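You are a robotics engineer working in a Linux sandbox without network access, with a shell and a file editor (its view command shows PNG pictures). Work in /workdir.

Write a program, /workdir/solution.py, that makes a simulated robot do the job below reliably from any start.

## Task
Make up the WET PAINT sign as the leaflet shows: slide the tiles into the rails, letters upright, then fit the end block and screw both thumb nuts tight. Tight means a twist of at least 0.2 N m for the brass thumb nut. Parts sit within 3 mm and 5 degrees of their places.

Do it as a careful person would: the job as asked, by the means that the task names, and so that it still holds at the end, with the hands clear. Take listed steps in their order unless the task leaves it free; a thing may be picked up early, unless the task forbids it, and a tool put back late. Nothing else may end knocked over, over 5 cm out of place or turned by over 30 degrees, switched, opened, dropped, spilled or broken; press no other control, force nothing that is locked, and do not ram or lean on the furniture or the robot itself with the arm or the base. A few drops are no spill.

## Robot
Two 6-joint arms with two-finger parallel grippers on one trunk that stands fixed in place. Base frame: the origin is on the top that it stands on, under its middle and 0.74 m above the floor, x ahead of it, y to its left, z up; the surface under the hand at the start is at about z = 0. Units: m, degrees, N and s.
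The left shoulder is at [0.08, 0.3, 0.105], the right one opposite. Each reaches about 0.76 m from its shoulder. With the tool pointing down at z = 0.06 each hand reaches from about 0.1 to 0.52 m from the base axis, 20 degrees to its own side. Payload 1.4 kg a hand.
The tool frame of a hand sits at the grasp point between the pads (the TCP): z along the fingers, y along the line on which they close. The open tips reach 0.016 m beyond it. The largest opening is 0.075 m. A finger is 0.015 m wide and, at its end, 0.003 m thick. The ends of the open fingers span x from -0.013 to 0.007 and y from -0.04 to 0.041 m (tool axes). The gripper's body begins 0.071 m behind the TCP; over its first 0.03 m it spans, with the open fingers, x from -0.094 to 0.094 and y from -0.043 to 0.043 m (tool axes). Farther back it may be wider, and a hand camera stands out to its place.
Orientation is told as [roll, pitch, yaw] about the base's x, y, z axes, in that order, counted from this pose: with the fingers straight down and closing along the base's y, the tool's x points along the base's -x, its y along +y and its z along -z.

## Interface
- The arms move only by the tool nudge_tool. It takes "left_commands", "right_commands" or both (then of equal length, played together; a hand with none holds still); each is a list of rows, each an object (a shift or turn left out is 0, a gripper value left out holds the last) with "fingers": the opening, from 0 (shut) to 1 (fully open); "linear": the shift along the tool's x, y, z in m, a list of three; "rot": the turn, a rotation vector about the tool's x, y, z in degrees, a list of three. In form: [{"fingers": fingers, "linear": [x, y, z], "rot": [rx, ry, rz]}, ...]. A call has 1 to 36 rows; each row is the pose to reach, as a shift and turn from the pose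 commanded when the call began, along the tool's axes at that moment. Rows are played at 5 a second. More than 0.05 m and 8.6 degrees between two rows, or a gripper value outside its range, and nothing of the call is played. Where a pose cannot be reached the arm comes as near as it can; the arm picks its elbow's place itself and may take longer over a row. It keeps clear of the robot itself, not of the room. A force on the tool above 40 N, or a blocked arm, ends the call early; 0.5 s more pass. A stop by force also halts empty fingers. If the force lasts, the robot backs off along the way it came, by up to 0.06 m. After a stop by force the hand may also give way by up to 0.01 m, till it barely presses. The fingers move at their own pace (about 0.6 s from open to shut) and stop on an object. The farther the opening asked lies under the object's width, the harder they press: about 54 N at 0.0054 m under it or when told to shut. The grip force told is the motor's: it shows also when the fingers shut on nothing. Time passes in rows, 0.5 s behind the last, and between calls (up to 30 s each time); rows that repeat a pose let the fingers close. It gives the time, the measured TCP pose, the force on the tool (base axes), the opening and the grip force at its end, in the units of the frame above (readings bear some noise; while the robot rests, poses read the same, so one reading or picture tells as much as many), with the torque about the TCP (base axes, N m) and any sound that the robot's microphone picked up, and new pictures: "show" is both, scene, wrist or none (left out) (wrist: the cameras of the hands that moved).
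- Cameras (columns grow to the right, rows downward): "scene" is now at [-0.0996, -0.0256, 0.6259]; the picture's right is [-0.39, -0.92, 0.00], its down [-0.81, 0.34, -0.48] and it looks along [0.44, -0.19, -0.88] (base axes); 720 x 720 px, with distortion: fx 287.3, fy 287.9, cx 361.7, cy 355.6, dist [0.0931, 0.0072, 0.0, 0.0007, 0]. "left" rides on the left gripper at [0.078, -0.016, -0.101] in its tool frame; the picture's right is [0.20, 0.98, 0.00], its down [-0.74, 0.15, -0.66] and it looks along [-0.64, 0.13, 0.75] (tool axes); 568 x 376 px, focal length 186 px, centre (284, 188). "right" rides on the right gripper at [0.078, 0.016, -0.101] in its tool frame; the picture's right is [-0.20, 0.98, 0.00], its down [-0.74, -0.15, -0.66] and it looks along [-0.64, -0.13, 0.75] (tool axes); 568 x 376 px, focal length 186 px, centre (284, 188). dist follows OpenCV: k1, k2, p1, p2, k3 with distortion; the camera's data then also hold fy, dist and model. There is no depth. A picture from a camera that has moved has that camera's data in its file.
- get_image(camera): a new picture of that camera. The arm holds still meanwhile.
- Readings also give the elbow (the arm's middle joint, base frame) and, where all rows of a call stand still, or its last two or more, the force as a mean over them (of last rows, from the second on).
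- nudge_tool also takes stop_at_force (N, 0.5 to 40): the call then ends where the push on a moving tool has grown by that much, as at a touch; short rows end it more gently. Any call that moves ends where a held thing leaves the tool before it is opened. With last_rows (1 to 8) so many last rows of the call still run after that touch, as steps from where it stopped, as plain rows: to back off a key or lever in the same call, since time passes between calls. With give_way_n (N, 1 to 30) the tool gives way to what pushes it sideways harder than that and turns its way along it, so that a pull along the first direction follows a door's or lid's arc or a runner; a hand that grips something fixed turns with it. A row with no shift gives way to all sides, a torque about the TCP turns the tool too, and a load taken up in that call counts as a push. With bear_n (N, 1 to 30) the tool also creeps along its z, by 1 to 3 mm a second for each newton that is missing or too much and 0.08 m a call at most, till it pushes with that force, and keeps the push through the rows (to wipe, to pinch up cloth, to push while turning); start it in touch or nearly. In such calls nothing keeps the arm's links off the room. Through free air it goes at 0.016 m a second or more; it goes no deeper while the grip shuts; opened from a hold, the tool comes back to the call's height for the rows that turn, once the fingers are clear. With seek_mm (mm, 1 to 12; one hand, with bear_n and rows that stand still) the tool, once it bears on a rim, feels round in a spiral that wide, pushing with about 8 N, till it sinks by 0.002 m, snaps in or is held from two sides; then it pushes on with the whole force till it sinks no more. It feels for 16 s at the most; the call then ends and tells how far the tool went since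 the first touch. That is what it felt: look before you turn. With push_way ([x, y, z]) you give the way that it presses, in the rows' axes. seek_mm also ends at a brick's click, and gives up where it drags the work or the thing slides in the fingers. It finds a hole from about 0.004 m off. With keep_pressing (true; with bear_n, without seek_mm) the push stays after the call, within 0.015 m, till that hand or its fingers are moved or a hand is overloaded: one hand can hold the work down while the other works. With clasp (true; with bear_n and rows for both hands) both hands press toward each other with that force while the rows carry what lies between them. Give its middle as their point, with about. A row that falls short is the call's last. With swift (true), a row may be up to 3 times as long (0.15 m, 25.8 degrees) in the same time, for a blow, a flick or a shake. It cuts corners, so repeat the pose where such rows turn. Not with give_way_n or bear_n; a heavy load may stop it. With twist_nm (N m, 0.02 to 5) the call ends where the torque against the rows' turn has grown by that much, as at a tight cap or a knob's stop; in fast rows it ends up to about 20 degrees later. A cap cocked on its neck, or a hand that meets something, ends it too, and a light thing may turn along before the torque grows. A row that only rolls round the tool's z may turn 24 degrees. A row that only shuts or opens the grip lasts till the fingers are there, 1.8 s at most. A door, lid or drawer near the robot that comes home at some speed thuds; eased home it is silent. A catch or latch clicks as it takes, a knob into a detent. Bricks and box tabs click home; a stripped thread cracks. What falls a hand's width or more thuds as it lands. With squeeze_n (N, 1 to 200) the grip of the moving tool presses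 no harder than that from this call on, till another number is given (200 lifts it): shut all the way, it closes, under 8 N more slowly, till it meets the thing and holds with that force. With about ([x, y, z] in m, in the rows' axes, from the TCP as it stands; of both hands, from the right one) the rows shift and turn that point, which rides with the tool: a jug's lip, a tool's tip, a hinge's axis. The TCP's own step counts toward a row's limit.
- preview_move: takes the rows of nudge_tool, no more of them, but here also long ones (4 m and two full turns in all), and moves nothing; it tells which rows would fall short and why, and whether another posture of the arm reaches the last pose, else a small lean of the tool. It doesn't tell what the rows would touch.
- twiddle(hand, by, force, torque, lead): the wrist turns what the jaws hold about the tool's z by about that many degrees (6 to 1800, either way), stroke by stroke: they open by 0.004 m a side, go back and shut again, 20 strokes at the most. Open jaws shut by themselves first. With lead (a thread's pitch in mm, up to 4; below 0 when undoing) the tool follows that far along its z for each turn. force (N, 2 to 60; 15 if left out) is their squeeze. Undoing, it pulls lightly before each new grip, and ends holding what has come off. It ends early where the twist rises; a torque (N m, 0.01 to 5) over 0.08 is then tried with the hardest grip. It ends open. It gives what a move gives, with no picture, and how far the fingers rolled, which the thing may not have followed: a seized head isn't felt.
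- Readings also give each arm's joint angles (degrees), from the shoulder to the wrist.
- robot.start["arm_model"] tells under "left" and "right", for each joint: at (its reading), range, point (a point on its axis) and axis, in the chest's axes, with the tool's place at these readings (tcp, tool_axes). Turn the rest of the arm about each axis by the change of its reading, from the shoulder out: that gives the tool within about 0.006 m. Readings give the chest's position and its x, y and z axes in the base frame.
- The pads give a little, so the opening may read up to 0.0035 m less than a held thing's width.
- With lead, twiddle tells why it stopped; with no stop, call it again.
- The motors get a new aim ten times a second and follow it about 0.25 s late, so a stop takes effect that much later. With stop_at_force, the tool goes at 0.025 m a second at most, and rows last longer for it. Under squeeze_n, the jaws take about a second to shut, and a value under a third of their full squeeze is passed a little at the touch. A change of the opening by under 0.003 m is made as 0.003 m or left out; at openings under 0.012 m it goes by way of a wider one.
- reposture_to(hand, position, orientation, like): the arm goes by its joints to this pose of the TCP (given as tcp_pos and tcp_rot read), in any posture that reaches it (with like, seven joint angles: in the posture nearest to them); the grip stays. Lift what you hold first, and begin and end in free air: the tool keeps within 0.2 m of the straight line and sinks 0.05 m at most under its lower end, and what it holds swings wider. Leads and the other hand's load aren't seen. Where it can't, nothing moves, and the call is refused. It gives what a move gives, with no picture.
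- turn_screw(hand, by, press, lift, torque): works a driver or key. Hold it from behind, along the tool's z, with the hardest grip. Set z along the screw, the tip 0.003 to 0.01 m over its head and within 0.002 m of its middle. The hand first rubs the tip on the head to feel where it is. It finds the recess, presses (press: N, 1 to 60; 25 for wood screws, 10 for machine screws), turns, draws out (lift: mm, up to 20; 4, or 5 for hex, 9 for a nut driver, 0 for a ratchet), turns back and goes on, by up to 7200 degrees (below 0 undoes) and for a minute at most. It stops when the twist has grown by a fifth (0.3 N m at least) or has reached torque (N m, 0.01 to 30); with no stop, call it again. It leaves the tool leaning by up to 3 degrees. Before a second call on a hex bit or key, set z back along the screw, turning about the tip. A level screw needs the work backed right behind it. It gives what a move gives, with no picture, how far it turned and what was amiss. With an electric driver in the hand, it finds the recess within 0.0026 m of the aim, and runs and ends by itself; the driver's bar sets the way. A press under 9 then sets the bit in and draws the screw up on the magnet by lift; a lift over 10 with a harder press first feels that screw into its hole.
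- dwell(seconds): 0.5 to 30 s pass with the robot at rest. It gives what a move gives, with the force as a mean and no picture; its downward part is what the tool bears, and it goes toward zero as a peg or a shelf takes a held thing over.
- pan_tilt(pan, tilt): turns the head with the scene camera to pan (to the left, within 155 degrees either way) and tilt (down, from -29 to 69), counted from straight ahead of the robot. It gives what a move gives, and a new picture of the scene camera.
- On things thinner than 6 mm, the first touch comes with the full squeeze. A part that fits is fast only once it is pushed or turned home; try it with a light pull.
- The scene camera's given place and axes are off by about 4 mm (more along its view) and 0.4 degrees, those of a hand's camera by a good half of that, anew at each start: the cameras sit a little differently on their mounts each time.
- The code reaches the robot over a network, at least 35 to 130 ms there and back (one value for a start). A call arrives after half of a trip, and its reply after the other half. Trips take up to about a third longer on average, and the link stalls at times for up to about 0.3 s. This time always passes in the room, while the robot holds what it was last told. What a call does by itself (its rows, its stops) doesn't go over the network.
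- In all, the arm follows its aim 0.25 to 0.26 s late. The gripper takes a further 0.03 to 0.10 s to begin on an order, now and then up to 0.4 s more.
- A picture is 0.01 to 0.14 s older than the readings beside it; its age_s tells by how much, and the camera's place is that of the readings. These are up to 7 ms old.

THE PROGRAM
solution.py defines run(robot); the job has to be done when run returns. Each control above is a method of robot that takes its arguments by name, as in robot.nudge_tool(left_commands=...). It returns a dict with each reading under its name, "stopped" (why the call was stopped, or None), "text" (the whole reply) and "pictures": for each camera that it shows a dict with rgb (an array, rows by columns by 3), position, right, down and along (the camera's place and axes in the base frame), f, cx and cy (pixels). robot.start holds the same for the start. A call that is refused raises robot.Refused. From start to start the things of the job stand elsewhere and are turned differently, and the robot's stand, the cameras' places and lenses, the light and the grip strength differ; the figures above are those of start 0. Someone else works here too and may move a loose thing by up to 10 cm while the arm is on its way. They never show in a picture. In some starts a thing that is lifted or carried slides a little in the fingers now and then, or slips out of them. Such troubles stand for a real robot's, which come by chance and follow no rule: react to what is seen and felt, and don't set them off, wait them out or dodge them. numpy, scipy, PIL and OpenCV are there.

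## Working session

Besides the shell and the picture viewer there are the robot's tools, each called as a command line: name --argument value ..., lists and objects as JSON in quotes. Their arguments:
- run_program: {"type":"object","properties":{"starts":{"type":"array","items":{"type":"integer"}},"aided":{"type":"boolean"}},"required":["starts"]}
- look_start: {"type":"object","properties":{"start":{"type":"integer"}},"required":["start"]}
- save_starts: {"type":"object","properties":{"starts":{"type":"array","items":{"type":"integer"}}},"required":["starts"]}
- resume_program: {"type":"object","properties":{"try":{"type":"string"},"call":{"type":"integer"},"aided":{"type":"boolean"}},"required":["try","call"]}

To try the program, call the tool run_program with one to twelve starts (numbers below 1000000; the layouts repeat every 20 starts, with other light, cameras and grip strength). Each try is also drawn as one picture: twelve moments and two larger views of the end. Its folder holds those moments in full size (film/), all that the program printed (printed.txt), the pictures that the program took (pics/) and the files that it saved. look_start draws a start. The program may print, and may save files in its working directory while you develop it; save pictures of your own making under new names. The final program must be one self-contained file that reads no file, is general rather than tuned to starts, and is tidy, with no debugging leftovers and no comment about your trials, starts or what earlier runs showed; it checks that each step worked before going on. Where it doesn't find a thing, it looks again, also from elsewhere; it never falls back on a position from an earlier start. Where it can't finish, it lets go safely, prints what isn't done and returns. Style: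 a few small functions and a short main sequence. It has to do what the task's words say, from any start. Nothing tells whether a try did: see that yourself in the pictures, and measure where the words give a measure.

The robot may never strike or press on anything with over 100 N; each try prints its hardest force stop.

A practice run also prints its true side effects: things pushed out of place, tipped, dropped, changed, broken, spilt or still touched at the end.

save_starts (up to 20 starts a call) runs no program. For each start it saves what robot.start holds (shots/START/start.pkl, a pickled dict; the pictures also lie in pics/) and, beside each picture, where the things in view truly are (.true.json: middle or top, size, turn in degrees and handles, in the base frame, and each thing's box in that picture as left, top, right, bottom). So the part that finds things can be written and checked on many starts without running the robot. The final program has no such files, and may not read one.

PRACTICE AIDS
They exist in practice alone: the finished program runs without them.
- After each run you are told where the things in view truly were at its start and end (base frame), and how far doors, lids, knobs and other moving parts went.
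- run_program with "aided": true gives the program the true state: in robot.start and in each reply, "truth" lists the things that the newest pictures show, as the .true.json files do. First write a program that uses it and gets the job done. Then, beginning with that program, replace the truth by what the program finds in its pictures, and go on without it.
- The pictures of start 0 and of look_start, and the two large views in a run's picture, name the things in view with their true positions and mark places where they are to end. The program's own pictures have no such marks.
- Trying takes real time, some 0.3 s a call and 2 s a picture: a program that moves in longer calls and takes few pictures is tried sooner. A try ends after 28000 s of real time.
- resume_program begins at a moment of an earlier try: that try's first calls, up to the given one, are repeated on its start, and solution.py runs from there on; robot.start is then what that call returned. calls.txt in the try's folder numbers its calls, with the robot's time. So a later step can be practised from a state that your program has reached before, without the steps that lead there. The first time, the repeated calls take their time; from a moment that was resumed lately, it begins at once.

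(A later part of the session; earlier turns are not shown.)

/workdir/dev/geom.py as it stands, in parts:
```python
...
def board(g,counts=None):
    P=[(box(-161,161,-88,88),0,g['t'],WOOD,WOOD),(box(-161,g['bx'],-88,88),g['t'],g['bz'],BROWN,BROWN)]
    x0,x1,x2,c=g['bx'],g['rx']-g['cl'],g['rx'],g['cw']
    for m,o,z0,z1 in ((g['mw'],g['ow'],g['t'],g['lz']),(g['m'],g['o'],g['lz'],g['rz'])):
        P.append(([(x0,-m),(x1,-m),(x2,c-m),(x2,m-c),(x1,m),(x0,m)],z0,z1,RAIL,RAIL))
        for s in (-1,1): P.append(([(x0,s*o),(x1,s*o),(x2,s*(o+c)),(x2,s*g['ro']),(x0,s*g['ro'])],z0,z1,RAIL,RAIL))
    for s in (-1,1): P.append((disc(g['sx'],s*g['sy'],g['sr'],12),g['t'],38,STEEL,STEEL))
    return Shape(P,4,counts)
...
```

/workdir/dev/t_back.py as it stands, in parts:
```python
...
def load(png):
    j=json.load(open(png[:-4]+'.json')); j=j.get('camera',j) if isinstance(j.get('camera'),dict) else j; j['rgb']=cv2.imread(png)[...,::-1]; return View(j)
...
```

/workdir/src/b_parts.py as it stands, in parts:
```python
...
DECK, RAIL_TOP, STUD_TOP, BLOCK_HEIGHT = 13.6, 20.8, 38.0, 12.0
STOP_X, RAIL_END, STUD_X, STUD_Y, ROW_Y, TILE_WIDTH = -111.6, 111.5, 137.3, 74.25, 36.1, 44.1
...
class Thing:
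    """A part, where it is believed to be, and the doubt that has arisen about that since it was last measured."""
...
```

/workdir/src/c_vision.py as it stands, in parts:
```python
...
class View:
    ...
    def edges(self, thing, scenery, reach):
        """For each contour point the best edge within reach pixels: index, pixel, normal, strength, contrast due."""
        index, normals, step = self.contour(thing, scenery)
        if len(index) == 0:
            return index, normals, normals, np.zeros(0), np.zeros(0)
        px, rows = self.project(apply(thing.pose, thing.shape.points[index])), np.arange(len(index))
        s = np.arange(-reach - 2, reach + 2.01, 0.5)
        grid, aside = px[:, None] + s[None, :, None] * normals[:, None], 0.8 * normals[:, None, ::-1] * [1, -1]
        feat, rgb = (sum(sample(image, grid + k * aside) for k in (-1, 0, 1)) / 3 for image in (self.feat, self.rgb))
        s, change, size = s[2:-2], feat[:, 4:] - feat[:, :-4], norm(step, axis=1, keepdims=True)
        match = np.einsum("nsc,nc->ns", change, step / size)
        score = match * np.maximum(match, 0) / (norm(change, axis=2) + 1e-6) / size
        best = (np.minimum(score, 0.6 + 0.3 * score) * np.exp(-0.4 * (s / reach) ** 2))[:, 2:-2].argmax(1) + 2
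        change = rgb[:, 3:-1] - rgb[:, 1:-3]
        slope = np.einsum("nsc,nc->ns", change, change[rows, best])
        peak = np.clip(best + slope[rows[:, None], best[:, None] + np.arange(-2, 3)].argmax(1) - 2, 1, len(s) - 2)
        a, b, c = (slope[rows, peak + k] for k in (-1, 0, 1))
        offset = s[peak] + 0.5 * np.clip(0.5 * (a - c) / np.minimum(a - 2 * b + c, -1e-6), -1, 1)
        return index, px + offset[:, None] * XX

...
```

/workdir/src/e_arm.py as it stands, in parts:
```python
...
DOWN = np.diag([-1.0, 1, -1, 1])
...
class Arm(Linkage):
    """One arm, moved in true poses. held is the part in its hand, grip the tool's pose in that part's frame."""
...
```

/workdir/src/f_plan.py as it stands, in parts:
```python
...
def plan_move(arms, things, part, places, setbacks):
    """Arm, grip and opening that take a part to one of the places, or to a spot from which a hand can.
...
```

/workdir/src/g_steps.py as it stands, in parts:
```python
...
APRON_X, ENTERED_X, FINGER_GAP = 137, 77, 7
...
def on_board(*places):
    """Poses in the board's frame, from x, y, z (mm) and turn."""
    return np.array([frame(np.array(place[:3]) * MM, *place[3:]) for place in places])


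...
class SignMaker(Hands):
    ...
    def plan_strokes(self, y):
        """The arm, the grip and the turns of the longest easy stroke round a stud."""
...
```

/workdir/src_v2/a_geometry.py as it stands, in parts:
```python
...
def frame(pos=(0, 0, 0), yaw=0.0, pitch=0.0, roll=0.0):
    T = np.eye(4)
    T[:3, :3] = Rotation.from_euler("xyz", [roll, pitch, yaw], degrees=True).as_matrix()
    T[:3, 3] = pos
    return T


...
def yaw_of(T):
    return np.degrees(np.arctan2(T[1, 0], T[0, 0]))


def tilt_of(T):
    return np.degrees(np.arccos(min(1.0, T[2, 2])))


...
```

run_program --starts '[128,123,101,102,109,112,117,118]'

```text
start 128: the program ran to its end; ended at 15 s after 5 calls; force stops 0; side effects: none; picture: runs/030_start128/film.png
truly, at the start (base frame, m): railed sign board middle [0.262, -0.098, 0.019], turned 174.0 degrees; diamond tile middle [0.426, 0.102, 0.011], turned -93.0 degrees; letter w tile middle [0.401, -0.38, 0.011], turned -86.0 degrees; letter e tile middle [0.344, 0.196, 0.011], turned -93.0 degrees; letter t tile middle [0.254, 0.11, 0.011], turned -93.0 degrees; diamond tile middle [0.32, -0.461, 0.011], turned -86.0 degrees; letter p tile middle [0.258, 0.2, 0.011], turned -93.0 degrees; letter a tile middle [0.406, -0.455, 0.011], turned -86.0 degrees; letter i tile middle [0.43, 0.192, 0.011], turned -93.0 degrees; letter n tile middle [0.34, 0.106, 0.011], turned -93.0 degrees; letter t tile middle [0.315, -0.386, 0.011], turned -86.0 degrees; end block middle [0.355, -0.536, 0.01], turned -86.0 degrees; brass thumb nut middle [0.211, -0.399, 0.011], turned 118.0 degrees; brass thumb nut middle [0.23, -0.47, 0.011], turned 94.0 degrees; end block tray middle [0.32, -0.464, 0.007], turned -86.0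 degrees; tile tray middle [0.342, 0.151, 0.007], turned -93.0 degrees
truly, at the end (base frame, m): railed sign board middle [0.262, -0.098, 0.019], turned 174.0 degrees; diamond tile middle [0.426, 0.102, 0.011], turned -93.0 degrees; letter w tile middle [0.401, -0.38, 0.011], turned -86.0 degrees; letter e tile middle [0.344, 0.196, 0.011], turned -93.0 degrees; letter t tile middle [0.254, 0.11, 0.011], turned -93.0 degrees; diamond tile middle [0.32, -0.461, 0.011], turned -86.0 degrees; letter p tile middle [0.258, 0.2, 0.011], turned -93.0 degrees; letter a tile middle [0.406, -0.455, 0.011], turned -86.0 degrees; letter i tile middle [0.43, 0.192, 0.011], turned -93.0 degrees; letter n tile middle [0.34, 0.106, 0.011], turned -93.0 degrees; letter t tile middle [0.315, -0.386, 0.011], turned -86.0 degrees; end block middle [0.355, -0.536, 0.01], turned -86.0 degrees; brass thumb nut middle [0.211, -0.399, 0.011], turned 118.0 degrees; brass thumb nut middle [0.23, -0.47, 0.011], turned 94.0 degrees; orange t-shirt middle [0.297, -0.74, 0.035], its own corners (two of the hem, then the upper outer ends) [[0.216, -0.735, 0.002], [0.292, -0.717, 0.001], [0.313, -0.838, 0.001], [0.236, -0.667, 0.003]], the middle of its top edge [0.389, -0.793, 0.002], 17% lying open; end block tray middle [0.32, -0.464, 0.007], turned -86.0 degrees

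start 123: the program ran to its end; ended at 16 s after 5 calls; force stops 0; side effects: none; picture: runs/030_start123/film.png
truly, at the start (base frame, m): railed sign board middle [0.3, 0.074, 0.019], turned -148.0 degrees; diamond tile middle [0.424, 0.416, 0.011], turned -88.0 degrees; letter w tile middle [0.46, -0.195, 0.011], turned -81.0 degrees; letter e tile middle [0.335, 0.503, 0.011], turned -88.0 degrees; letter t tile middle [0.252, 0.411, 0.011], turned -88.0 degrees; diamond tile middle [0.387, -0.282, 0.011], turned -81.0 degrees; letter p tile middle [0.249, 0.501, 0.011], turned -88.0 degrees; letter a tile middle [0.472, -0.269, 0.011], turned -81.0 degrees; letter i tile middle [0.421, 0.506, 0.011], turned -88.0 degrees; letter n tile middle [0.338, 0.413, 0.011], turned -88.0 degrees; letter t tile middle [0.375, -0.208, 0.011], turned -81.0 degrees; end block middle [0.428, -0.354, 0.01], turned -81.0 degrees; brass thumb nut middle [0.253, -0.116, 0.007], turned 81.0 degrees; brass thumb nut middle [0.069, -0.171, 0.007], turned -136.0 degrees; end block tray middle [0.387, -0.285, 0.007], turned -81.0 degrees; tile tray middle [0.336, 0.458, 0.007], turned -88.0 degrees
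truly, at the end (base frame, m): railed sign board middle [0.3, 0.074, 0.019], turned -148.0 degrees; diamond tile middle [0.424, 0.416, 0.011], turned -88.0 degrees; letter w tile middle [0.46, -0.195, 0.011], turned -81.0 degrees; letter e tile middle [0.335, 0.503, 0.011], turned -88.0 degrees; letter t tile middle [0.252, 0.411, 0.011], turned -88.0 degrees; diamond tile middle [0.387, -0.282, 0.011], turned -81.0 degrees; letter p tile middle [0.249, 0.501, 0.011], turned -88.0 degrees; letter a tile middle [0.472, -0.269, 0.011], turned -81.0 degrees; letter i tile middle [0.421, 0.506, 0.011], turned -88.0 degrees; letter n tile middle [0.338, 0.413, 0.011], turned -88.0 degrees; letter t tile middle [0.375, -0.208, 0.011], turned -81.0 degrees; end block middle [0.428, -0.354, 0.01], turned -81.0 degrees; brass thumb nut middle [0.253, -0.116, 0.007], turned 81.0 degrees; brass thumb nut middle [0.069, -0.171, 0.007], turned -136.0 degrees; orange t-shirt middle [0.297, -0.54, 0.035], its own corners (two of the hem, then the upper outer ends) [[0.216, -0.535, 0.002], [0.292, -0.517, 0.001], [0.313, -0.638, 0.001], [0.236, -0.467, 0.003]], the middle of its top edge [0.389, -0.593, 0.002], 17% lying open; tile tray middle [0.336, 0.458, 0.007], turned -88.0 degrees

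start 101: the program ran to its end; ended at 15 s after 5 calls; force stops 0; side effects: none; picture: runs/030_start101/film.png
truly, at the start (base frame, m): railed sign board middle [0.308, -0.21, 0.019], turned 116.0 degrees; diamond tile middle [0.452, 0.074, 0.011], turned -91.0 degrees; letter w tile middle [0.451, -0.458, 0.011], turned -90.0 degrees; letter e tile middle [0.368, 0.166, 0.011], turned -91.0 degrees; letter t tile middle [0.28, 0.077, 0.011], turned -91.0 degrees; diamond tile middle [0.365, -0.534, 0.011], turned -90.0 degrees; letter p tile middle [0.282, 0.167, 0.011], turned -91.0 degrees; letter a tile middle [0.451, -0.533, 0.011], turned -90.0 degrees; letter i tile middle [0.454, 0.164, 0.011], turned -91.0 degrees; letter n tile middle [0.366, 0.076, 0.011], turned -91.0 degrees; letter t tile middle [0.365, -0.459, 0.011], turned -90.0 degrees; end block middle [0.395, -0.611, 0.01], turned -90.0 degrees; brass thumb nut middle [0.299, -0.514, 0.011], turned -6.0 degrees; brass thumb nut middle [0.123, -0.431, 0.007], turned 46.0 degrees; end block tray middle [0.365, -0.537, 0.007], turned -90.0 degrees; tile tray middle [0.367, 0.121, 0.007], turned -91.0 degrees
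truly, at the end (base frame, m): railed sign board middle [0.308, -0.21, 0.019], turned 116.0 degrees; diamond tile middle [0.452, 0.074, 0.011], turned -91.0 degrees; letter w tile middle [0.451, -0.458, 0.011], turned -90.0 degrees; letter e tile middle [0.368, 0.166, 0.011], turned -91.0 degrees; letter t tile middle [0.28, 0.077, 0.011], turned -91.0 degrees; diamond tile middle [0.365, -0.534, 0.011], turned -90.0 degrees; letter p tile middle [0.282, 0.167, 0.011], turned -91.0 degrees; letter a tile middle [0.451, -0.533, 0.011], turned -90.0 degrees; letter i tile middle [0.454, 0.164, 0.011], turned -91.0 degrees; letter n tile middle [0.366, 0.076, 0.011], turned -91.0 degrees; letter t tile middle [0.365, -0.459, 0.011], turned -90.0 degrees; end block middle [0.395, -0.611, 0.01], turned -90.0 degrees; brass thumb nut middle [0.299, -0.514, 0.011], turned -6.0 degrees; end block tray middle [0.365, -0.537, 0.007], turned -90.0 degrees; orange t-shirt middle [0.297, -0.84, 0.035], its own corners (two of the hem, then the upper outer ends) [[0.216, -0.835, 0.002], [0.292, -0.817, 0.001], [0.313, -0.938, 0.001], [0.236, -0.767, 0.003]], the middle of its top edge [0.389, -0.893, 0.002], 17% lying open

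start 102: the program ran to its end; ended at 15 s after 5 calls; force stops 0; side effects: none; picture: runs/030_start102/film.png
truly, at the start (base frame, m): railed sign board middle [0.362, -0.144, 0.019], turned -104.0 degrees; diamond tile middle [0.45, 0.154, 0.011], turned -95.0 degrees; letter w tile middle [0.396, -0.449, 0.011], turned -76.0 degrees; letter e tile middle [0.371, 0.251, 0.011], turned -95.0 degrees; letter t tile middle [0.278, 0.169, 0.011], turned -95.0 degrees; diamond tile middle [0.331, -0.543, 0.011], turned -76.0 degrees; letter p tile middle [0.286, 0.258, 0.011], turned -95.0 degrees; letter a tile middle [0.414, -0.521, 0.011], turned -76.0 degrees; letter i tile middle [0.457, 0.244, 0.011], turned -95.0 degrees; letter n tile middle [0.364, 0.162, 0.011], turned -95.0 degrees; letter t tile middle [0.312, -0.47, 0.011], turned -76.0 degrees; end block middle [0.379, -0.61, 0.01], turned -76.0 degrees; brass thumb nut middle [0.27, -0.362, 0.007], turned -42.0 degrees; brass thumb nut middle [0.144, -0.313, 0.007], turned -163.0 degrees; tile tray middle [0.368, 0.206, 0.007], turned -95.0 degrees; end block tray middle [0.332, -0.546, 0.007], turned -76.0 degrees
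truly, at the end (base frame, m): railed sign board middle [0.362, -0.144, 0.019], turned -104.0 degrees; diamond tile middle [0.45, 0.154, 0.011], turned -95.0 degrees; letter w tile middle [0.396, -0.449, 0.011], turned -76.0 degrees; letter e tile middle [0.371, 0.251, 0.011], turned -95.0 degrees; letter t tile middle [0.278, 0.169, 0.011], turned -95.0 degrees; diamond tile middle [0.331, -0.543, 0.011], turned -76.0 degrees; letter p tile middle [0.286, 0.258, 0.011], turned -95.0 degrees; letter a tile middle [0.414, -0.521, 0.011], turned -76.0 degrees; letter i tile middle [0.457, 0.244, 0.011], turned -95.0 degrees; letter n tile middle [0.364, 0.162, 0.011], turned -95.0 degrees; letter t tile middle [0.312, -0.47, 0.011], turned -76.0 degrees; end block middle [0.379, -0.61, 0.01], turned -76.0 degrees; brass thumb nut middle [0.27, -0.362, 0.007], turned -42.0 degrees; brass thumb nut middle [0.144, -0.313, 0.007], turned -163.0 degrees; end block tray middle [0.332, -0.546, 0.007], turned -76.0 degrees; orange t-shirt middle [0.297, -0.79, 0.035], its own corners (two of the hem, then the upper outer ends) [[0.216, -0.785, 0.002], [0.292, -0.767, 0.001], [0.313, -0.888, 0.001], [0.236, -0.717, 0.003]], the middle of its top edge [0.389, -0.843, 0.002], 17% lying open

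start 109: the program ran to its end; ended at 16 s after 5 calls; force stops 0; side effects: none; picture: runs/030_start109/film.png
truly, at the start (base frame, m): railed sign board middle [0.279, 0.121, 0.019], turned -5.0 degrees; diamond tile middle [0.437, 0.405, 0.011], turned -81.0 degrees; letter w tile middle [0.465, -0.187, 0.011], turned -85.0 degrees; letter e tile middle [0.338, 0.481, 0.011], turned -81.0 degrees; letter t tile middle [0.267, 0.379, 0.011], turned -81.0 degrees; diamond tile middle [0.386, -0.269, 0.011], turned -85.0 degrees; letter p tile middle [0.253, 0.467, 0.011], turned -81.0 degrees; letter a tile middle [0.471, -0.262, 0.011], turned -85.0 degrees; letter i tile middle [0.423, 0.494, 0.011], turned -81.0 degrees; letter n tile middle [0.352, 0.392, 0.011], turned -81.0 degrees; letter t tile middle [0.38, -0.194, 0.011], turned -85.0 degrees; end block middle [0.421, -0.343, 0.01], turned -85.0 degrees; brass thumb nut middle [0.267, -0.191, 0.011], turned -125.0 degrees; brass thumb nut middle [0.12, -0.132, 0.007], turned -35.0 degrees; end block tray middle [0.386, -0.272, 0.007], turned -85.0 degrees; tile tray middle [0.345, 0.436, 0.007], turned -81.0 degrees
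truly, at the end (base frame, m): railed sign board middle [0.279, 0.121, 0.019], turned -5.0 degrees; diamond tile middle [0.437, 0.405, 0.011], turned -81.0 degrees; letter w tile middle [0.465, -0.187, 0.011], turned -85.0 degrees; letter e tile middle [0.338, 0.481, 0.011], turned -81.0 degrees; letter t tile middle [0.267, 0.379, 0.011], turned -81.0 degrees; diamond tile middle [0.386, -0.269, 0.011], turned -85.0 degrees; letter p tile middle [0.253, 0.467, 0.011], turned -81.0 degrees; letter a tile middle [0.471, -0.262, 0.011], turned -85.0 degrees; letter i tile middle [0.423, 0.494, 0.011], turned -81.0 degrees; letter n tile middle [0.352, 0.392, 0.011], turned -81.0 degrees; letter t tile middle [0.38, -0.194, 0.011], turned -85.0 degrees; end block middle [0.421, -0.343, 0.01], turned -85.0 degrees; brass thumb nut middle [0.267, -0.191, 0.011], turned -125.0 degrees; brass thumb nut middle [0.12, -0.132, 0.007], turned -35.0 degrees; orange t-shirt middle [0.297, -0.54, 0.035], its own corners (two of the hem, then the upper outer ends) [[0.216, -0.535, 0.002], [0.292, -0.517, 0.001], [0.313, -0.638, 0.001], [0.236, -0.467, 0.003]], the middle of its top edge [0.389, -0.593, 0.002], 17% lying open; tile tray middle [0.345, 0.436, 0.007], turned -81.0 degrees

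start 112: the program ran to its end; ended at 15 s after 5 calls; force stops 0; side effects: none; picture: runs/030_start112/film.png
truly, at the start (base frame, m): railed sign board middle [0.357, -0.235, 0.019], turned -114.0 degrees; diamond tile middle [0.447, 0.086, 0.011], turned -96.0 degrees; letter w tile middle [0.442, -0.481, 0.011], turned -91.0 degrees; letter e tile middle [0.371, 0.185, 0.011], turned -96.0 degrees; letter t tile middle [0.276, 0.105, 0.011], turned -96.0 degrees; diamond tile middle [0.355, -0.555, 0.011], turned -91.0 degrees; letter p tile middle [0.286, 0.195, 0.011], turned -96.0 degrees; letter a tile middle [0.441, -0.556, 0.011], turned -91.0 degrees; letter i tile middle [0.457, 0.175, 0.011], turned -96.0 degrees; letter n tile middle [0.361, 0.096, 0.011], turned -96.0 degrees; letter t tile middle [0.356, -0.48, 0.011], turned -91.0 degrees; end block middle [0.384, -0.632, 0.01], turned -91.0 degrees; brass thumb nut middle [0.289, -0.488, 0.011], turned 160.0 degrees; brass thumb nut middle [0.107, -0.448, 0.007], turned 60.0 degrees; end block tray middle [0.355, -0.558, 0.007], turned -91.0 degrees; tile tray middle [0.366, 0.14, 0.007], turned -96.0 degrees
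truly, at the end (base frame, m): railed sign board middle [0.357, -0.235, 0.019], turned -114.0 degrees; diamond tile middle [0.447, 0.086, 0.011], turned -96.0 degrees; letter w tile middle [0.442, -0.481, 0.011], turned -91.0 degrees; letter e tile middle [0.371, 0.185, 0.011], turned -96.0 degrees; letter t tile middle [0.276, 0.105, 0.011], turned -96.0 degrees; diamond tile middle [0.355, -0.555, 0.011], turned -91.0 degrees; letter p tile middle [0.286, 0.195, 0.011], turned -96.0 degrees; letter a tile middle [0.441, -0.556, 0.011], turned -91.0 degrees; letter i tile middle [0.457, 0.175, 0.011], turned -96.0 degrees; letter n tile middle [0.361, 0.096, 0.011], turned -96.0 degrees; letter t tile middle [0.356, -0.48, 0.011], turned -91.0 degrees; end block middle [0.384, -0.632, 0.01], turned -91.0 degrees; brass thumb nut middle [0.289, -0.488, 0.011], turned 160.0 degrees; end block tray middle [0.355, -0.558, 0.007], turned -91.0 degrees; orange t-shirt middle [0.297, -0.84, 0.035], its own corners (two of the hem, then the upper outer ends) [[0.216, -0.835, 0.002], [0.292, -0.817, 0.001], [0.313, -0.938, 0.001], [0.236, -0.767, 0.003]], the middle of its top edge [0.389, -0.893, 0.002], 17% lying open

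start 117: the program ran to its end; ended at 16 s after 5 calls; force stops 0; side effects: none; picture: runs/030_start117/film.png
truly, at the start (base frame, m): railed sign board middle [0.274, -0.051, 0.019], turned 178.0 degrees; diamond tile middle [0.42, 0.307, 0.011], turned -85.0 degrees; letter w tile middle [0.45, -0.296, 0.011], turned -86.0 degrees; letter e tile middle [0.326, 0.389, 0.011], turned -85.0 degrees; letter t tile middle [0.249, 0.291, 0.011], turned -85.0 degrees; diamond tile middle [0.369, -0.377, 0.011], turned -86.0 degrees; letter p tile middle [0.24, 0.381, 0.011], turned -85.0 degrees; letter a tile middle [0.455, -0.371, 0.011], turned -86.0 degrees; letter i tile middle [0.412, 0.397, 0.011], turned -85.0 degrees; letter n tile middle [0.335, 0.299, 0.011], turned -85.0 degrees; letter t tile middle [0.364, -0.302, 0.011], turned -86.0 degrees; end block middle [0.404, -0.452, 0.01], turned -86.0 degrees; brass thumb nut middle [0.147, -0.241, 0.007], turned -101.0 degrees; brass thumb nut middle [0.217, -0.225, 0.007], turned 91.0 degrees; tile tray middle [0.33, 0.344, 0.007], turned -85.0 degrees; end block tray middle [0.369, -0.38, 0.007], turned -86.0 degrees
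truly, at the end (base frame, m): railed sign board middle [0.274, -0.051, 0.019], turned 178.0 degrees; diamond tile middle [0.42, 0.307, 0.011], turned -85.0 degrees; letter w tile middle [0.45, -0.296, 0.011], turned -86.0 degrees; letter e tile middle [0.326, 0.389, 0.011], turned -85.0 degrees; letter t tile middle [0.249, 0.291, 0.011], turned -85.0 degrees; diamond tile middle [0.369, -0.377, 0.011], turned -86.0 degrees; letter p tile middle [0.24, 0.381, 0.011], turned -85.0 degrees; letter a tile middle [0.455, -0.371, 0.011], turned -86.0 degrees; letter i tile middle [0.412, 0.397, 0.011], turned -85.0 degrees; letter n tile middle [0.335, 0.299, 0.011], turned -85.0 degrees; letter t tile middle [0.364, -0.302, 0.011], turned -86.0 degrees; end block middle [0.404, -0.452, 0.01], turned -86.0 degrees; brass thumb nut middle [0.147, -0.241, 0.007], turned -101.0 degrees; brass thumb nut middle [0.217, -0.225, 0.007], turned 91.0 degrees; orange t-shirt middle [0.297, -0.64, 0.035], its own corners (two of the hem, then the upper outer ends) [[0.216, -0.635, 0.002], [0.292, -0.617, 0.001], [0.313, -0.738, 0.001], [0.236, -0.567, 0.003]], the middle of its top edge [0.389, -0.693, 0.002], 17% lying open; end block tray middle [0.369, -0.38, 0.007], turned -86.0 degrees

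start 118: the program ran to its end; ended at 16 s after 5 calls; force stops 0; side effects: none; picture: runs/030_start118/film.png
truly, at the start (base frame, m): railed sign board middle [0.304, -0.09, 0.019], turned -177.0 degrees; diamond tile middle [0.431, 0.143, 0.011], turned -101.0 degrees; letter w tile middle [0.396, -0.355, 0.011], turned -86.0 degrees; letter e tile middle [0.363, 0.248, 0.011], turned -101.0 degrees; letter t tile middle [0.262, 0.175, 0.011], turned -101.0 degrees; diamond tile middle [0.316, -0.436, 0.011], turned -86.0 degrees; letter p tile middle [0.279, 0.264, 0.011], turned -101.0 degrees; letter a tile middle [0.402, -0.429, 0.011], turned -86.0 degrees; letter i tile middle [0.448, 0.231, 0.011], turned -101.0 degrees; letter n tile middle [0.346, 0.159, 0.011], turned -101.0 degrees; letter t tile middle [0.31, -0.361, 0.011], turned -86.0 degrees; end block middle [0.352, -0.51, 0.01], turned -86.0 degrees; brass thumb nut middle [0.198, -0.237, 0.007], turned -118.0 degrees; tile tray middle [0.355, 0.203, 0.007], turned -101.0 degrees; end block tray middle [0.316, -0.439, 0.007], turned -86.0 degrees; wet paint sign leaflet middle [0.629, -0.146, 0.133], turned -91.0 degrees
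truly, at the end (base frame, m): railed sign board middle [0.304, -0.09, 0.019], turned -177.0 degrees; diamond tile middle [0.431, 0.143, 0.011], turned -101.0 degrees; letter w tile middle [0.396, -0.355, 0.011], turned -86.0 degrees; letter e tile middle [0.363, 0.248, 0.011], turned -101.0 degrees; letter t tile middle [0.262, 0.175, 0.011], turned -101.0 degrees; diamond tile middle [0.316, -0.436, 0.011], turned -86.0 degrees; letter p tile middle [0.279, 0.264, 0.011], turned -101.0 degrees; letter a tile middle [0.402, -0.429, 0.011], turned -86.0 degrees; letter i tile middle [0.448, 0.231, 0.011], turned -101.0 degrees; letter n tile middle [0.346, 0.159, 0.011], turned -101.0 degrees; letter t tile middle [0.31, -0.361, 0.011], turned -86.0 degrees; end block middle [0.352, -0.51, 0.01], turned -86.0 degrees; brass thumb nut middle [0.198, -0.237, 0.007], turned -118.0 degrees; brass thumb nut middle [0.227, -0.46, 0.011], turned -85.0 degrees; orange t-shirt middle [0.297, -0.74, 0.035], its own corners (two of the hem, then the upper outer ends) [[0.216, -0.735, 0.002], [0.292, -0.717, 0.001], [0.313, -0.838, 0.001], [0.236, -0.667, 0.003]], the middle of its top edge [0.389, -0.793, 0.002], 17% lying open; end block tray middle [0.316, -0.439, 0.007], turned -86.0 degrees
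```

```bash
cd /workdir && sed -i 's/\[:, None\] \* XX/[:, None] * normals, normals, score[rows, best], size[:, 0]/' src/c_vision.py && grep -n 'size\[:, 0\]' src/c_vision.py && ./mk.sh z_debug.py && python3 dev/t_find.py | cut -c1-200; cat > dev/t_plan.py <<'E'
import sys,pickle,glob,time,json
exec(''.join(open('/workdir/src/'+f).read() for f in ('a_geometry.py','b_parts.py','c_vision.py','d_find.py','e_arm.py','f_plan.py','g_steps.py')))
def kind(n): return 'board' if 'board' in n else 'tray' if 'tray' in n else 'block' if n=='end block' else 'nut' if 'nut' in n else ('*' if 'diamond' in n else n.split()[1].upper()) if 'tile' in n else None
Arm.can=lambda s,p,o:True; Arm.park=lambda s:None
for n in map(int,sys.argv[1:]):
    class R: start=pickle.load(open(f'/workdir/shots/{n}/start.pkl','rb'))
    m=SignMaker(R); b=m.bench
    for x in json.load(open(glob.glob(f'/workdir/shots/{n}/pics/*scene.true.json')[0]))['things']:
        k=kind(x['name'])
        if k:
            t=Thing(k,frame((*x['centre'][:2],x['foot_top_z'][0]),x['yaw']))
            if k=='board': b.board=t
            else: (b.trays if k=='tray' else b.loose).append(t)
    out=[]; t0=time.time()
    for p in b.loose:
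        if p.kind=='nut': places=np.array([on_board(*[(STUD_X, STUD_Y, STUD_TOP + 3, turn - k) for k in (0, 35, 70)]) for turn in range(0, 360, 30)])
        elif p.kind=='block': places=np.array([on_board(*[(STUD_X, 0, z, turn) for z in (STUD_TOP, STUD_TOP + 5, DECK)]) for turn in (0, 180)])
        else: places=on_board((APRON_X, ROW_Y, DECK + 15), (APRON_X, ROW_Y, DECK), (77, ROW_Y, DECK))[None]
        a,g,o,goal=plan_move(m.arms,b.things,p,b.board.pose@places,0)
        out.append('%s:%s%.0f/%.0f/%.0f%s'%(p.kind[:2],a.hand[0],yaw_of(g@DOWN),tilt_of(g@DOWN),o*1000,'' if np.ndim(goal)==0 else '>%d,%d'%tuple(goal[:2,3]*1000)))
    a,g,arc=m.plan_strokes(STUD_Y)
    print(n,' '.join(out),a.hand[0],np.ptp(arc),'%.0fs'%(time.time()-t0))
E
python3 dev/t_plan.py 3 8 9 2
```

```text
74:        return index, px + offset[:, None] * normals, normals, score[rows, best], size[:, 0]
1545 solution.py
start22 16 15 board:4/0 tray:754/-18 tray:13/0 *:9/0 A:9/0 T:7/0 W:8/0 N:1/0 *:1/0 T:1/0 P:2/0 E:2/0 I:1/0 nut:4/0 nut:6/0 block:10/0 (7.3s)
start23 16 15 board:4/0 tray:750/6 tray:5/0 *:6/0 A:6/-1 T:5/0 W:6/0 T:4/0 N:5/-1 *:6/0 P:5/0 E:5/0 I:6/0 nut:4/0 nut:4/0 block:6/0 (7.5s)
start27 16 15 board:3/0 tray:754/1 tray:6/0 A:5/0 *:4/0 W:4/0 T:4/0 N:5/0 *:6/0 T:5/0 E:6/0 I:7/0 P:5/0 nut:4/0 nut:4/0 block:6/0 (7.4s)
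start29 16 15 board:5/0 tray:7/0 tray:705/-4 *:2/-1 A:2/0 T:2/0 W:2/-2 T:8/0 N:8/0 *:8/0 P:9/0 E:9/0 I:9/0 nut:4/0 nut:3/0 block:3/0 (7.1s)
start36 16 15 board:10/0 tray:741/7 tray:13/0 A:10/0 *:9/0 W:9/0 T:9/0 *:11/0 N:11/0 T:9/0 I:12/0 E:11/0 P:9/0 nut:7/0 nut:9/0 block:9/0 (7.3s)
start37 16 15 board:4/0 tray:4/0 tray:716/1 *:3/0 A:5/0 T:3/0 W:5/-1 T:6/0 N:7/0 *:7/0 P:7/0 E:8/0 I:8/0 nut:2/0 nut:3/0 block:4/0 (7.3s)
3 *:l90/0/60 W:r90/0/52 E:l90/0/60 T:l90/0/60 *:r90/8/60 P:l90/0/60 A:r90/0/60 I:l90/0/60 N:l90/0/60 T:r90/8/52 bl:r90/0/56 nu:r-150/0/42 nu:r120/0/42 r 198.0 5s
8 *:l90/0/60 W:r90/0/52>239,-240 E:l90/0/60 T:r-90/0/60 *:r90/0/60>239,-240 P:l90/0/60 A:r90/0/60>239,-240 I:l90/0/60 N:l90/0/60 T:r90/0/52>239,-240 bl:r90/0/56 nu:r-150/0/42 nu:r-150/0/42 r 198.0 5s
9 *:l90/0/60 W:r90/0/52>259,-60 E:l90/0/60 T:l90/0/60 *:r90/0/60>259,-60 P:l90/0/60 A:r90/0/60>259,-60 I:l90/0/60 N:l90/0/60 T:r90/0/52>259,-60 bl:r90/0/56>259,-60 nu:r60/0/34>219,-40 nu:l60/0/42 l 198.0 6s
2 *:l90/0/60>199,-20 W:r90/0/52 E:l90/0/60>199,-20 T:l90/0/60>199,-20 *:r90/0/60 P:l90/0/60>199,-20 A:r90/0/60 I:l90/0/60>199,-20 N:l90/0/60>199,-20 T:r90/0/52 bl:r90/0/56 nu:r90/0/42 nu:r90/0/42 r 198.0 6s
```

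run_program --starts '[128,123,101,102,109,112,117,118]'

```text
start 128: the program ran to its end; ended at 1556 s after 797 calls; force stops 0; side effects: none; picture: runs/031_start128/film.png
truly, at the start (base frame, m): railed sign board middle [0.262, -0.098, 0.019], turned 174.0 degrees; diamond tile middle [0.426, 0.102, 0.011], turned -93.0 degrees; letter w tile middle [0.401, -0.38, 0.011], turned -86.0 degrees; letter e tile middle [0.344, 0.196, 0.011], turned -93.0 degrees; letter t tile middle [0.254, 0.11, 0.011], turned -93.0 degrees; diamond tile middle [0.32, -0.461, 0.011], turned -86.0 degrees; letter p tile middle [0.258, 0.2, 0.011], turned -93.0 degrees; letter a tile middle [0.406, -0.455, 0.011], turned -86.0 degrees; letter i tile middle [0.43, 0.192, 0.011], turned -93.0 degrees; letter n tile middle [0.34, 0.106, 0.011], turned -93.0 degrees; letter t tile middle [0.315, -0.386, 0.011], turned -86.0 degrees; end block middle [0.355, -0.536, 0.01], turned -86.0 degrees; brass thumb nut middle [0.211, -0.399, 0.011], turned 118.0 degrees; brass thumb nut middle [0.23, -0.47, 0.011], turned 94.0 degrees; end block tray middle [0.32, -0.464, 0.007], turned -86.0 degrees; tile tray middle [0.342, 0.151, 0.007], turned -93.0 degrees
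truly, at the end (base frame, m): railed sign board middle [0.261, -0.098, 0.019], turned 175.0 degrees; diamond tile middle [0.346, -0.143, 0.021], turned 174.0 degrees; letter w tile middle [0.303, -0.139, 0.021], turned 174.0 degrees; letter e tile middle [0.259, -0.134, 0.021], turned 174.0 degrees; letter t tile middle [0.215, -0.13, 0.021], turned 175.0 degrees; diamond tile middle [0.171, -0.126, 0.021], turned 174.0 degrees; letter p tile middle [0.353, -0.071, 0.021], turned 174.0 degrees; letter a tile middle [0.31, -0.066, 0.021], turned 174.0 degrees; letter i tile middle [0.266, -0.062, 0.021], turned 174.0 degrees; letter n tile middle [0.222, -0.058, 0.021], turned 174.0 degrees; letter t tile middle [0.178, -0.054, 0.021], turned 174.0 degrees; end block middle [0.125, -0.085, 0.02], turned -6.0 degrees; brass thumb nut middle [0.118, -0.159, 0.033], turned 82.0 degrees; brass thumb nut middle [0.133, -0.011, 0.033], turned 52.0 degrees; end block tray middle [0.32, -0.464, 0.007], turned -86.0 degrees; orange t-shirt middle [0.297, -0.74, 0.035], its own corners (two of the hem, then the upper outer ends) [[0.216, -0.735, 0.002], [0.292, -0.717, 0.001], [0.313, -0.838, 0.001], [0.236, -0.667, 0.003]], the middle of its top edge [0.389, -0.793, 0.002], 17% lying open

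start 123: the program ran to its end; ended at 1821 s after 1365 calls; force stops 0; side effects: none; picture: runs/031_start123/film.png
truly, at the start (base frame, m): railed sign board middle [0.3, 0.074, 0.019], turned -148.0 degrees; diamond tile middle [0.424, 0.416, 0.011], turned -88.0 degrees; letter w tile middle [0.46, -0.195, 0.011], turned -81.0 degrees; letter e tile middle [0.335, 0.503, 0.011], turned -88.0 degrees; letter t tile middle [0.252, 0.411, 0.011], turned -88.0 degrees; diamond tile middle [0.387, -0.282, 0.011], turned -81.0 degrees; letter p tile middle [0.249, 0.501, 0.011], turned -88.0 degrees; letter a tile middle [0.472, -0.269, 0.011], turned -81.0 degrees; letter i tile middle [0.421, 0.506, 0.011], turned -88.0 degrees; letter n tile middle [0.338, 0.413, 0.011], turned -88.0 degrees; letter t tile middle [0.375, -0.208, 0.011], turned -81.0 degrees; end block middle [0.428, -0.354, 0.01], turned -81.0 degrees; brass thumb nut middle [0.253, -0.116, 0.007], turned 81.0 degrees; brass thumb nut middle [0.069, -0.171, 0.007], turned -136.0 degrees; end block tray middle [0.387, -0.285, 0.007], turned -81.0 degrees; tile tray middle [0.336, 0.458, 0.007], turned -88.0 degrees
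truly, at the end (base frame, m): railed sign board middle [0.299, 0.073, 0.019], turned -148.0 degrees; diamond tile middle [0.245, -0.004, 0.021], turned -148.0 degrees; letter w tile middle [0.356, 0.067, 0.021], turned -148.0 degrees; letter e tile middle [0.319, 0.043, 0.021], turned -148.0 degrees; letter t tile middle [0.206, 0.057, 0.021], turned -148.0 degrees; diamond tile middle [0.394, 0.09, 0.021], turned -148.0 degrees; letter p tile middle [0.355, 0.151, 0.021], turned -148.0 degrees; letter a tile middle [0.318, 0.127, 0.021], turned -148.0 degrees; letter i tile middle [0.281, 0.104, 0.021], turned -148.0 degrees; letter n tile middle [0.244, 0.08, 0.021], turned -148.0 degrees; letter t tile middle [0.282, 0.02, 0.021], turned -148.0 degrees; end block middle [0.183, 0.0, 0.02], turned 32.0 degrees; brass thumb nut middle [0.223, -0.063, 0.033], turned 78.0 degrees; brass thumb nut middle [0.144, 0.063, 0.033], turned -137.0 degrees; orange t-shirt middle [0.297, -0.54, 0.035], its own corners (two of the hem, then the upper outer ends) [[0.216, -0.535, 0.002], [0.292, -0.517, 0.001], [0.313, -0.638, 0.001], [0.236, -0.467, 0.003]], the middle of its top edge [0.389, -0.593, 0.002], 17% lying open; tile tray middle [0.336, 0.458, 0.007], turned -88.0 degrees

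start 101: the program ran to its end; ended at 2112 s after 829 calls; force stops 0; side effects: none; picture: runs/031_start101/film.png
truly, at the start (base frame, m): railed sign board middle [0.308, -0.21, 0.019], turned 116.0 degrees; diamond tile middle [0.452, 0.074, 0.011], turned -91.0 degrees; letter w tile middle [0.451, -0.458, 0.011], turned -90.0 degrees; letter e tile middle [0.368, 0.166, 0.011], turned -91.0 degrees; letter t tile middle [0.28, 0.077, 0.011], turned -91.0 degrees; diamond tile middle [0.365, -0.534, 0.011], turned -90.0 degrees; letter p tile middle [0.282, 0.167, 0.011], turned -91.0 degrees; letter a tile middle [0.451, -0.533, 0.011], turned -90.0 degrees; letter i tile middle [0.454, 0.164, 0.011], turned -91.0 degrees; letter n tile middle [0.366, 0.076, 0.011], turned -91.0 degrees; letter t tile middle [0.365, -0.459, 0.011], turned -90.0 degrees; end block middle [0.395, -0.611, 0.01], turned -90.0 degrees; brass thumb nut middle [0.299, -0.514, 0.011], turned -6.0 degrees; brass thumb nut middle [0.123, -0.431, 0.007], turned 46.0 degrees; end block tray middle [0.365, -0.537, 0.007], turned -90.0 degrees; tile tray middle [0.367, 0.121, 0.007], turned -91.0 degrees
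truly, at the end (base frame, m): railed sign board middle [0.308, -0.21, 0.019], turned 116.0 degrees; diamond tile middle [0.315, -0.306, 0.021], turned 116.0 degrees; letter w tile middle [0.296, -0.266, 0.021], turned 116.0 degrees; letter e tile middle [0.276, -0.227, 0.021], turned 116.0 degrees; letter t tile middle [0.257, -0.187, 0.021], turned 116.0 degrees; diamond tile middle [0.238, -0.148, 0.021], turned 116.0 degrees; letter p tile middle [0.379, -0.274, 0.021], turned 116.0 degrees; letter a tile middle [0.36, -0.234, 0.021], turned 116.0 degrees; letter i tile middle [0.341, -0.195, 0.021], turned 116.0 degrees; letter n tile middle [0.322, -0.155, 0.021], turned 116.0 degrees; letter t tile middle [0.302, -0.116, 0.021], turned 116.0 degrees; end block middle [0.247, -0.088, 0.02], turned -64.0 degrees; brass thumb nut middle [0.182, -0.12, 0.033], turned -75.0 degrees; end block tray middle [0.365, -0.537, 0.007], turned -90.0 degrees; orange t-shirt middle [0.297, -0.84, 0.035], its own corners (two of the hem, then the upper outer ends) [[0.216, -0.835, 0.002], [0.292, -0.817, 0.001], [0.313, -0.938, 0.001], [0.236, -0.767, 0.003]], the middle of its top edge [0.389, -0.893, 0.002], 17% lying open

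start 102: the program ran to its end; ended at 2650 s after 1984 calls; force stops 0; side effects: none; picture: runs/031_start102/film.png
truly, at the start (base frame, m): railed sign board middle [0.362, -0.144, 0.019], turned -104.0 degrees; diamond tile middle [0.45, 0.154, 0.011], turned -95.0 degrees; letter w tile middle [0.396, -0.449, 0.011], turned -76.0 degrees; letter e tile middle [0.371, 0.251, 0.011], turned -95.0 degrees; letter t tile middle [0.278, 0.169, 0.011], turned -95.0 degrees; diamond tile middle [0.331, -0.543, 0.011], turned -76.0 degrees; letter p tile middle [0.286, 0.258, 0.011], turned -95.0 degrees; letter a tile middle [0.414, -0.521, 0.011], turned -76.0 degrees; letter i tile middle [0.457, 0.244, 0.011], turned -95.0 degrees; letter n tile middle [0.364, 0.162, 0.011], turned -95.0 degrees; letter t tile middle [0.312, -0.47, 0.011], turned -76.0 degrees; end block middle [0.379, -0.61, 0.01], turned -76.0 degrees; brass thumb nut middle [0.27, -0.362, 0.007], turned -42.0 degrees; brass thumb nut middle [0.144, -0.313, 0.007], turned -163.0 degrees; tile tray middle [0.368, 0.206, 0.007], turned -95.0 degrees; end block tray middle [0.332, -0.546, 0.007], turned -76.0 degrees
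truly, at the end (base frame, m): railed sign board middle [0.363, -0.145, 0.019], turned -103.0 degrees; diamond tile middle [0.378, -0.238, 0.021], turned -104.0 degrees; letter w tile middle [0.409, -0.11, 0.021], turned -104.0 degrees; letter e tile middle [0.398, -0.152, 0.021], turned -104.0 degrees; letter t tile middle [0.308, -0.222, 0.021], turned -103.0 degrees; diamond tile middle [0.419, -0.067, 0.021], turned -104.0 degrees; letter p tile middle [0.348, -0.051, 0.021], turned -103.0 degrees; letter a tile middle [0.339, -0.094, 0.021], turned -103.0 degrees; letter i tile middle [0.329, -0.137, 0.021], turned -103.0 degrees; letter n tile middle [0.319, -0.18, 0.021], turned -103.0 degrees; letter t tile middle [0.388, -0.195, 0.021], turned -104.0 degrees; end block middle [0.333, -0.278, 0.02], turned -103.0 degrees; brass thumb nut middle [0.404, -0.295, 0.033], turned 1.0 degrees; brass thumb nut middle [0.26, -0.261, 0.033], turned 161.0 degrees; end block tray middle [0.332, -0.546, 0.007], turned -76.0 degrees; orange t-shirt middle [0.297, -0.79, 0.035], its own corners (two of the hem, then the upper outer ends) [[0.216, -0.785, 0.002], [0.292, -0.767, 0.001], [0.313, -0.888, 0.001], [0.236, -0.717, 0.003]], the middle of its top edge [0.389, -0.843, 0.002], 17% lying open

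start 109: the program ran to its end; ended at 1668 s after 825 calls; force stops 0; side effects: none; picture: runs/031_start109/film.png
truly, at the start (base frame, m): railed sign board middle [0.279, 0.121, 0.019], turned -5.0 degrees; diamond tile middle [0.437, 0.405, 0.011], turned -81.0 degrees; letter w tile middle [0.465, -0.187, 0.011], turned -85.0 degrees; letter e tile middle [0.338, 0.481, 0.011], turned -81.0 degrees; letter t tile middle [0.267, 0.379, 0.011], turned -81.0 degrees; diamond tile middle [0.386, -0.269, 0.011], turned -85.0 degrees; letter p tile middle [0.253, 0.467, 0.011], turned -81.0 degrees; letter a tile middle [0.471, -0.262, 0.011], turned -85.0 degrees; letter i tile middle [0.423, 0.494, 0.011], turned -81.0 degrees; letter n tile middle [0.352, 0.392, 0.011], turned -81.0 degrees; letter t tile middle [0.38, -0.194, 0.011], turned -85.0 degrees; end block middle [0.421, -0.343, 0.01], turned -85.0 degrees; brass thumb nut middle [0.267, -0.191, 0.011], turned -125.0 degrees; brass thumb nut middle [0.12, -0.132, 0.007], turned -35.0 degrees; end block tray middle [0.386, -0.272, 0.007], turned -85.0 degrees; tile tray middle [0.345, 0.436, 0.007], turned -81.0 degrees
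truly, at the end (base frame, m): railed sign board middle [0.28, 0.118, 0.019], turned -6.0 degrees; diamond tile middle [0.195, 0.163, 0.021], turned -6.0 degrees; letter w tile middle [0.239, 0.159, 0.021], turned -6.0 degrees; letter e tile middle [0.283, 0.154, 0.021], turned -6.0 degrees; letter t tile middle [0.362, 0.073, 0.021], turned -6.0 degrees; diamond tile middle [0.37, 0.145, 0.021], turned -6.0 degrees; letter p tile middle [0.187, 0.092, 0.021], turned -6.0 degrees; letter a tile middle [0.231, 0.087, 0.021], turned -6.0 degrees; letter i tile middle [0.275, 0.083, 0.021], turned -6.0 degrees; letter n tile middle [0.319, 0.078, 0.021], turned -6.0 degrees; letter t tile middle [0.326, 0.149, 0.021], turned -6.0 degrees; end block middle [0.416, 0.104, 0.02], turned -6.0 degrees; brass thumb nut middle [0.423, 0.177, 0.033], turned -34.0 degrees; brass thumb nut middle [0.12, -0.132, 0.007], turned -35.0 degrees; orange t-shirt middle [0.297, -0.54, 0.035], its own corners (two of the hem, then the upper outer ends) [[0.216, -0.535, 0.002], [0.292, -0.517, 0.001], [0.313, -0.638, 0.001], [0.236, -0.467, 0.003]], the middle of its top edge [0.389, -0.593, 0.002], 17% lying open; tile tray middle [0.345, 0.436, 0.007], turned -81.0 degrees

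start 112: the program ran to its end; ended at 2054 s after 820 calls; force stops 0; side effects: none; picture: runs/031_start112/film.png
truly, at the start (base frame, m): railed sign board middle [0.357, -0.235, 0.019], turned -114.0 degrees; diamond tile middle [0.447, 0.086, 0.011], turned -96.0 degrees; letter w tile middle [0.442, -0.481, 0.011], turned -91.0 degrees; letter e tile middle [0.371, 0.185, 0.011], turned -96.0 degrees; letter t tile middle [0.276, 0.105, 0.011], turned -96.0 degrees; diamond tile middle [0.355, -0.555, 0.011], turned -91.0 degrees; letter p tile middle [0.286, 0.195, 0.011], turned -96.0 degrees; letter a tile middle [0.441, -0.556, 0.011], turned -91.0 degrees; letter i tile middle [0.457, 0.175, 0.011], turned -96.0 degrees; letter n tile middle [0.361, 0.096, 0.011], turned -96.0 degrees; letter t tile middle [0.356, -0.48, 0.011], turned -91.0 degrees; end block middle [0.384, -0.632, 0.01], turned -91.0 degrees; brass thumb nut middle [0.289, -0.488, 0.011], turned 160.0 degrees; brass thumb nut middle [0.107, -0.448, 0.007], turned 60.0 degrees; end block tray middle [0.355, -0.558, 0.007], turned -91.0 degrees; tile tray middle [0.366, 0.14, 0.007], turned -96.0 degrees
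truly, at the end (base frame, m): railed sign board middle [0.357, -0.235, 0.019], turned -114.0 degrees; diamond tile middle [0.354, -0.33, 0.021], turned -114.0 degrees; letter w tile middle [0.409, -0.21, 0.021], turned -114.0 degrees; letter e tile middle [0.391, -0.25, 0.021], turned -114.0 degrees; letter t tile middle [0.289, -0.3, 0.021], turned -115.0 degrees; diamond tile middle [0.427, -0.169, 0.021], turned -114.0 degrees; letter p tile middle [0.361, -0.14, 0.021], turned -115.0 degrees; letter a tile middle [0.343, -0.18, 0.021], turned -115.0 degrees; letter i tile middle [0.325, -0.22, 0.021], turned -115.0 degrees; letter n tile middle [0.307, -0.26, 0.021], turned -115.0 degrees; letter t tile middle [0.372, -0.29, 0.021], turned -114.0 degrees; end block middle [0.3, -0.36, 0.02], turned -114.0 degrees; brass thumb nut middle [0.368, -0.39, 0.033], turned -168.0 degrees; end block tray middle [0.355, -0.558, 0.007], turned -91.0 degrees; orange t-shirt middle [0.297, -0.84, 0.035], its own corners (two of the hem, then the upper outer ends) [[0.216, -0.835, 0.002], [0.292, -0.817, 0.001], [0.313, -0.938, 0.001], [0.236, -0.767, 0.003]], the middle of its top edge [0.389, -0.893, 0.002], 17% lying open

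start 117: the program ran to its end; ended at 1600 s after 788 calls; force stops 0; side effects: none; picture: runs/031_start117/film.png
truly, at the start (base frame, m): railed sign board middle [0.274, -0.051, 0.019], turned 178.0 degrees; diamond tile middle [0.42, 0.307, 0.011], turned -85.0 degrees; letter w tile middle [0.45, -0.296, 0.011], turned -86.0 degrees; letter e tile middle [0.326, 0.389, 0.011], turned -85.0 degrees; letter t tile middle [0.249, 0.291, 0.011], turned -85.0 degrees; diamond tile middle [0.369, -0.377, 0.011], turned -86.0 degrees; letter p tile middle [0.24, 0.381, 0.011], turned -85.0 degrees; letter a tile middle [0.455, -0.371, 0.011], turned -86.0 degrees; letter i tile middle [0.412, 0.397, 0.011], turned -85.0 degrees; letter n tile middle [0.335, 0.299, 0.011], turned -85.0 degrees; letter t tile middle [0.364, -0.302, 0.011], turned -86.0 degrees; end block middle [0.404, -0.452, 0.01], turned -86.0 degrees; brass thumb nut middle [0.147, -0.241, 0.007], turned -101.0 degrees; brass thumb nut middle [0.217, -0.225, 0.007], turned 91.0 degrees; tile tray middle [0.33, 0.344, 0.007], turned -85.0 degrees; end block tray middle [0.369, -0.38, 0.007], turned -86.0 degrees
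truly, at the end (base frame, m): railed sign board middle [0.274, -0.049, 0.019], turned 178.0 degrees; diamond tile middle [0.186, -0.082, 0.021], turned 178.0 degrees; letter w tile middle [0.318, -0.087, 0.021], turned 178.0 degrees; letter e tile middle [0.274, -0.085, 0.021], turned 178.0 degrees; letter t tile middle [0.188, -0.01, 0.021], turned 178.0 degrees; diamond tile middle [0.361, -0.089, 0.021], turned 178.0 degrees; letter p tile middle [0.364, -0.017, 0.021], turned 178.0 degrees; letter a tile middle [0.32, -0.015, 0.021], turned 178.0 degrees; letter i tile middle [0.276, -0.014, 0.021], turned 178.0 degrees; letter n tile middle [0.232, -0.012, 0.021], turned 178.0 degrees; letter t tile middle [0.23, -0.083, 0.021], turned 178.0 degrees; end block middle [0.137, -0.044, 0.02], turned -2.0 degrees; brass thumb nut middle [0.135, -0.118, 0.033], turned -106.0 degrees; brass thumb nut middle [0.141, 0.03, 0.033], turned 57.0 degrees; orange t-shirt middle [0.297, -0.64, 0.035], its own corners (two of the hem, then the upper outer ends) [[0.216, -0.635, 0.002], [0.292, -0.617, 0.001], [0.313, -0.738, 0.001], [0.236, -0.567, 0.003]], the middle of its top edge [0.389, -0.693, 0.002], 17% lying open; tile tray middle [0.33, 0.344, 0.007], turned -85.0 degrees

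start 118: the program ran to its end; ended at 1520 s after 769 calls; force stops 0; side effects: none; picture: runs/031_start118/film.png
truly, at the start (base frame, m): railed sign board middle [0.304, -0.09, 0.019], turned -177.0 degrees; diamond tile middle [0.431, 0.143, 0.011], turned -101.0 degrees; letter w tile middle [0.396, -0.355, 0.011], turned -86.0 degrees; letter e tile middle [0.363, 0.248, 0.011], turned -101.0 degrees; letter t tile middle [0.262, 0.175, 0.011], turned -101.0 degrees; diamond tile middle [0.316, -0.436, 0.011], turned -86.0 degrees; letter p tile middle [0.279, 0.264, 0.011], turned -101.0 degrees; letter a tile middle [0.402, -0.429, 0.011], turned -86.0 degrees; letter i tile middle [0.448, 0.231, 0.011], turned -101.0 degrees; letter n tile middle [0.346, 0.159, 0.011], turned -101.0 degrees; letter t tile middle [0.31, -0.361, 0.011], turned -86.0 degrees; end block middle [0.352, -0.51, 0.01], turned -86.0 degrees; brass thumb nut middle [0.198, -0.237, 0.007], turned -118.0 degrees; tile tray middle [0.355, 0.203, 0.007], turned -101.0 degrees; end block tray middle [0.316, -0.439, 0.007], turned -86.0 degrees; wet paint sign leaflet middle [0.629, -0.146, 0.133], turned -91.0 degrees
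truly, at the end (base frame, m): railed sign board middle [0.303, -0.089, 0.019], turned -177.0 degrees; diamond tile middle [0.393, -0.121, 0.021], turned -177.0 degrees; letter w tile middle [0.349, -0.123, 0.021], turned -177.0 degrees; letter e tile middle [0.305, -0.125, 0.021], turned -177.0 degrees; letter t tile middle [0.261, -0.127, 0.021], turned -177.0 degrees; diamond tile middle [0.218, -0.129, 0.021], turned -177.0 degrees; letter p tile middle [0.39, -0.049, 0.021], turned -177.0 degrees; letter a tile middle [0.346, -0.052, 0.021], turned -177.0 degrees; letter i tile middle [0.302, -0.054, 0.021], turned -177.0 degrees; letter n tile middle [0.258, -0.056, 0.021], turned -177.0 degrees; letter t tile middle [0.214, -0.058, 0.021], turned -177.0 degrees; end block middle [0.166, -0.095, 0.02], turned 3.0 degrees; brass thumb nut middle [0.17, -0.17, 0.033], turned -151.0 degrees; brass thumb nut middle [0.163, -0.022, 0.033], turned -88.0 degrees; orange t-shirt middle [0.297, -0.74, 0.035], its own corners (two of the hem, then the upper outer ends) [[0.216, -0.735, 0.002], [0.292, -0.717, 0.001], [0.313, -0.838, 0.001], [0.236, -0.667, 0.003]], the middle of its top edge [0.389, -0.793, 0.002], 17% lying open; end block tray middle [0.316, -0.439, 0.007], turned -86.0 degrees
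```

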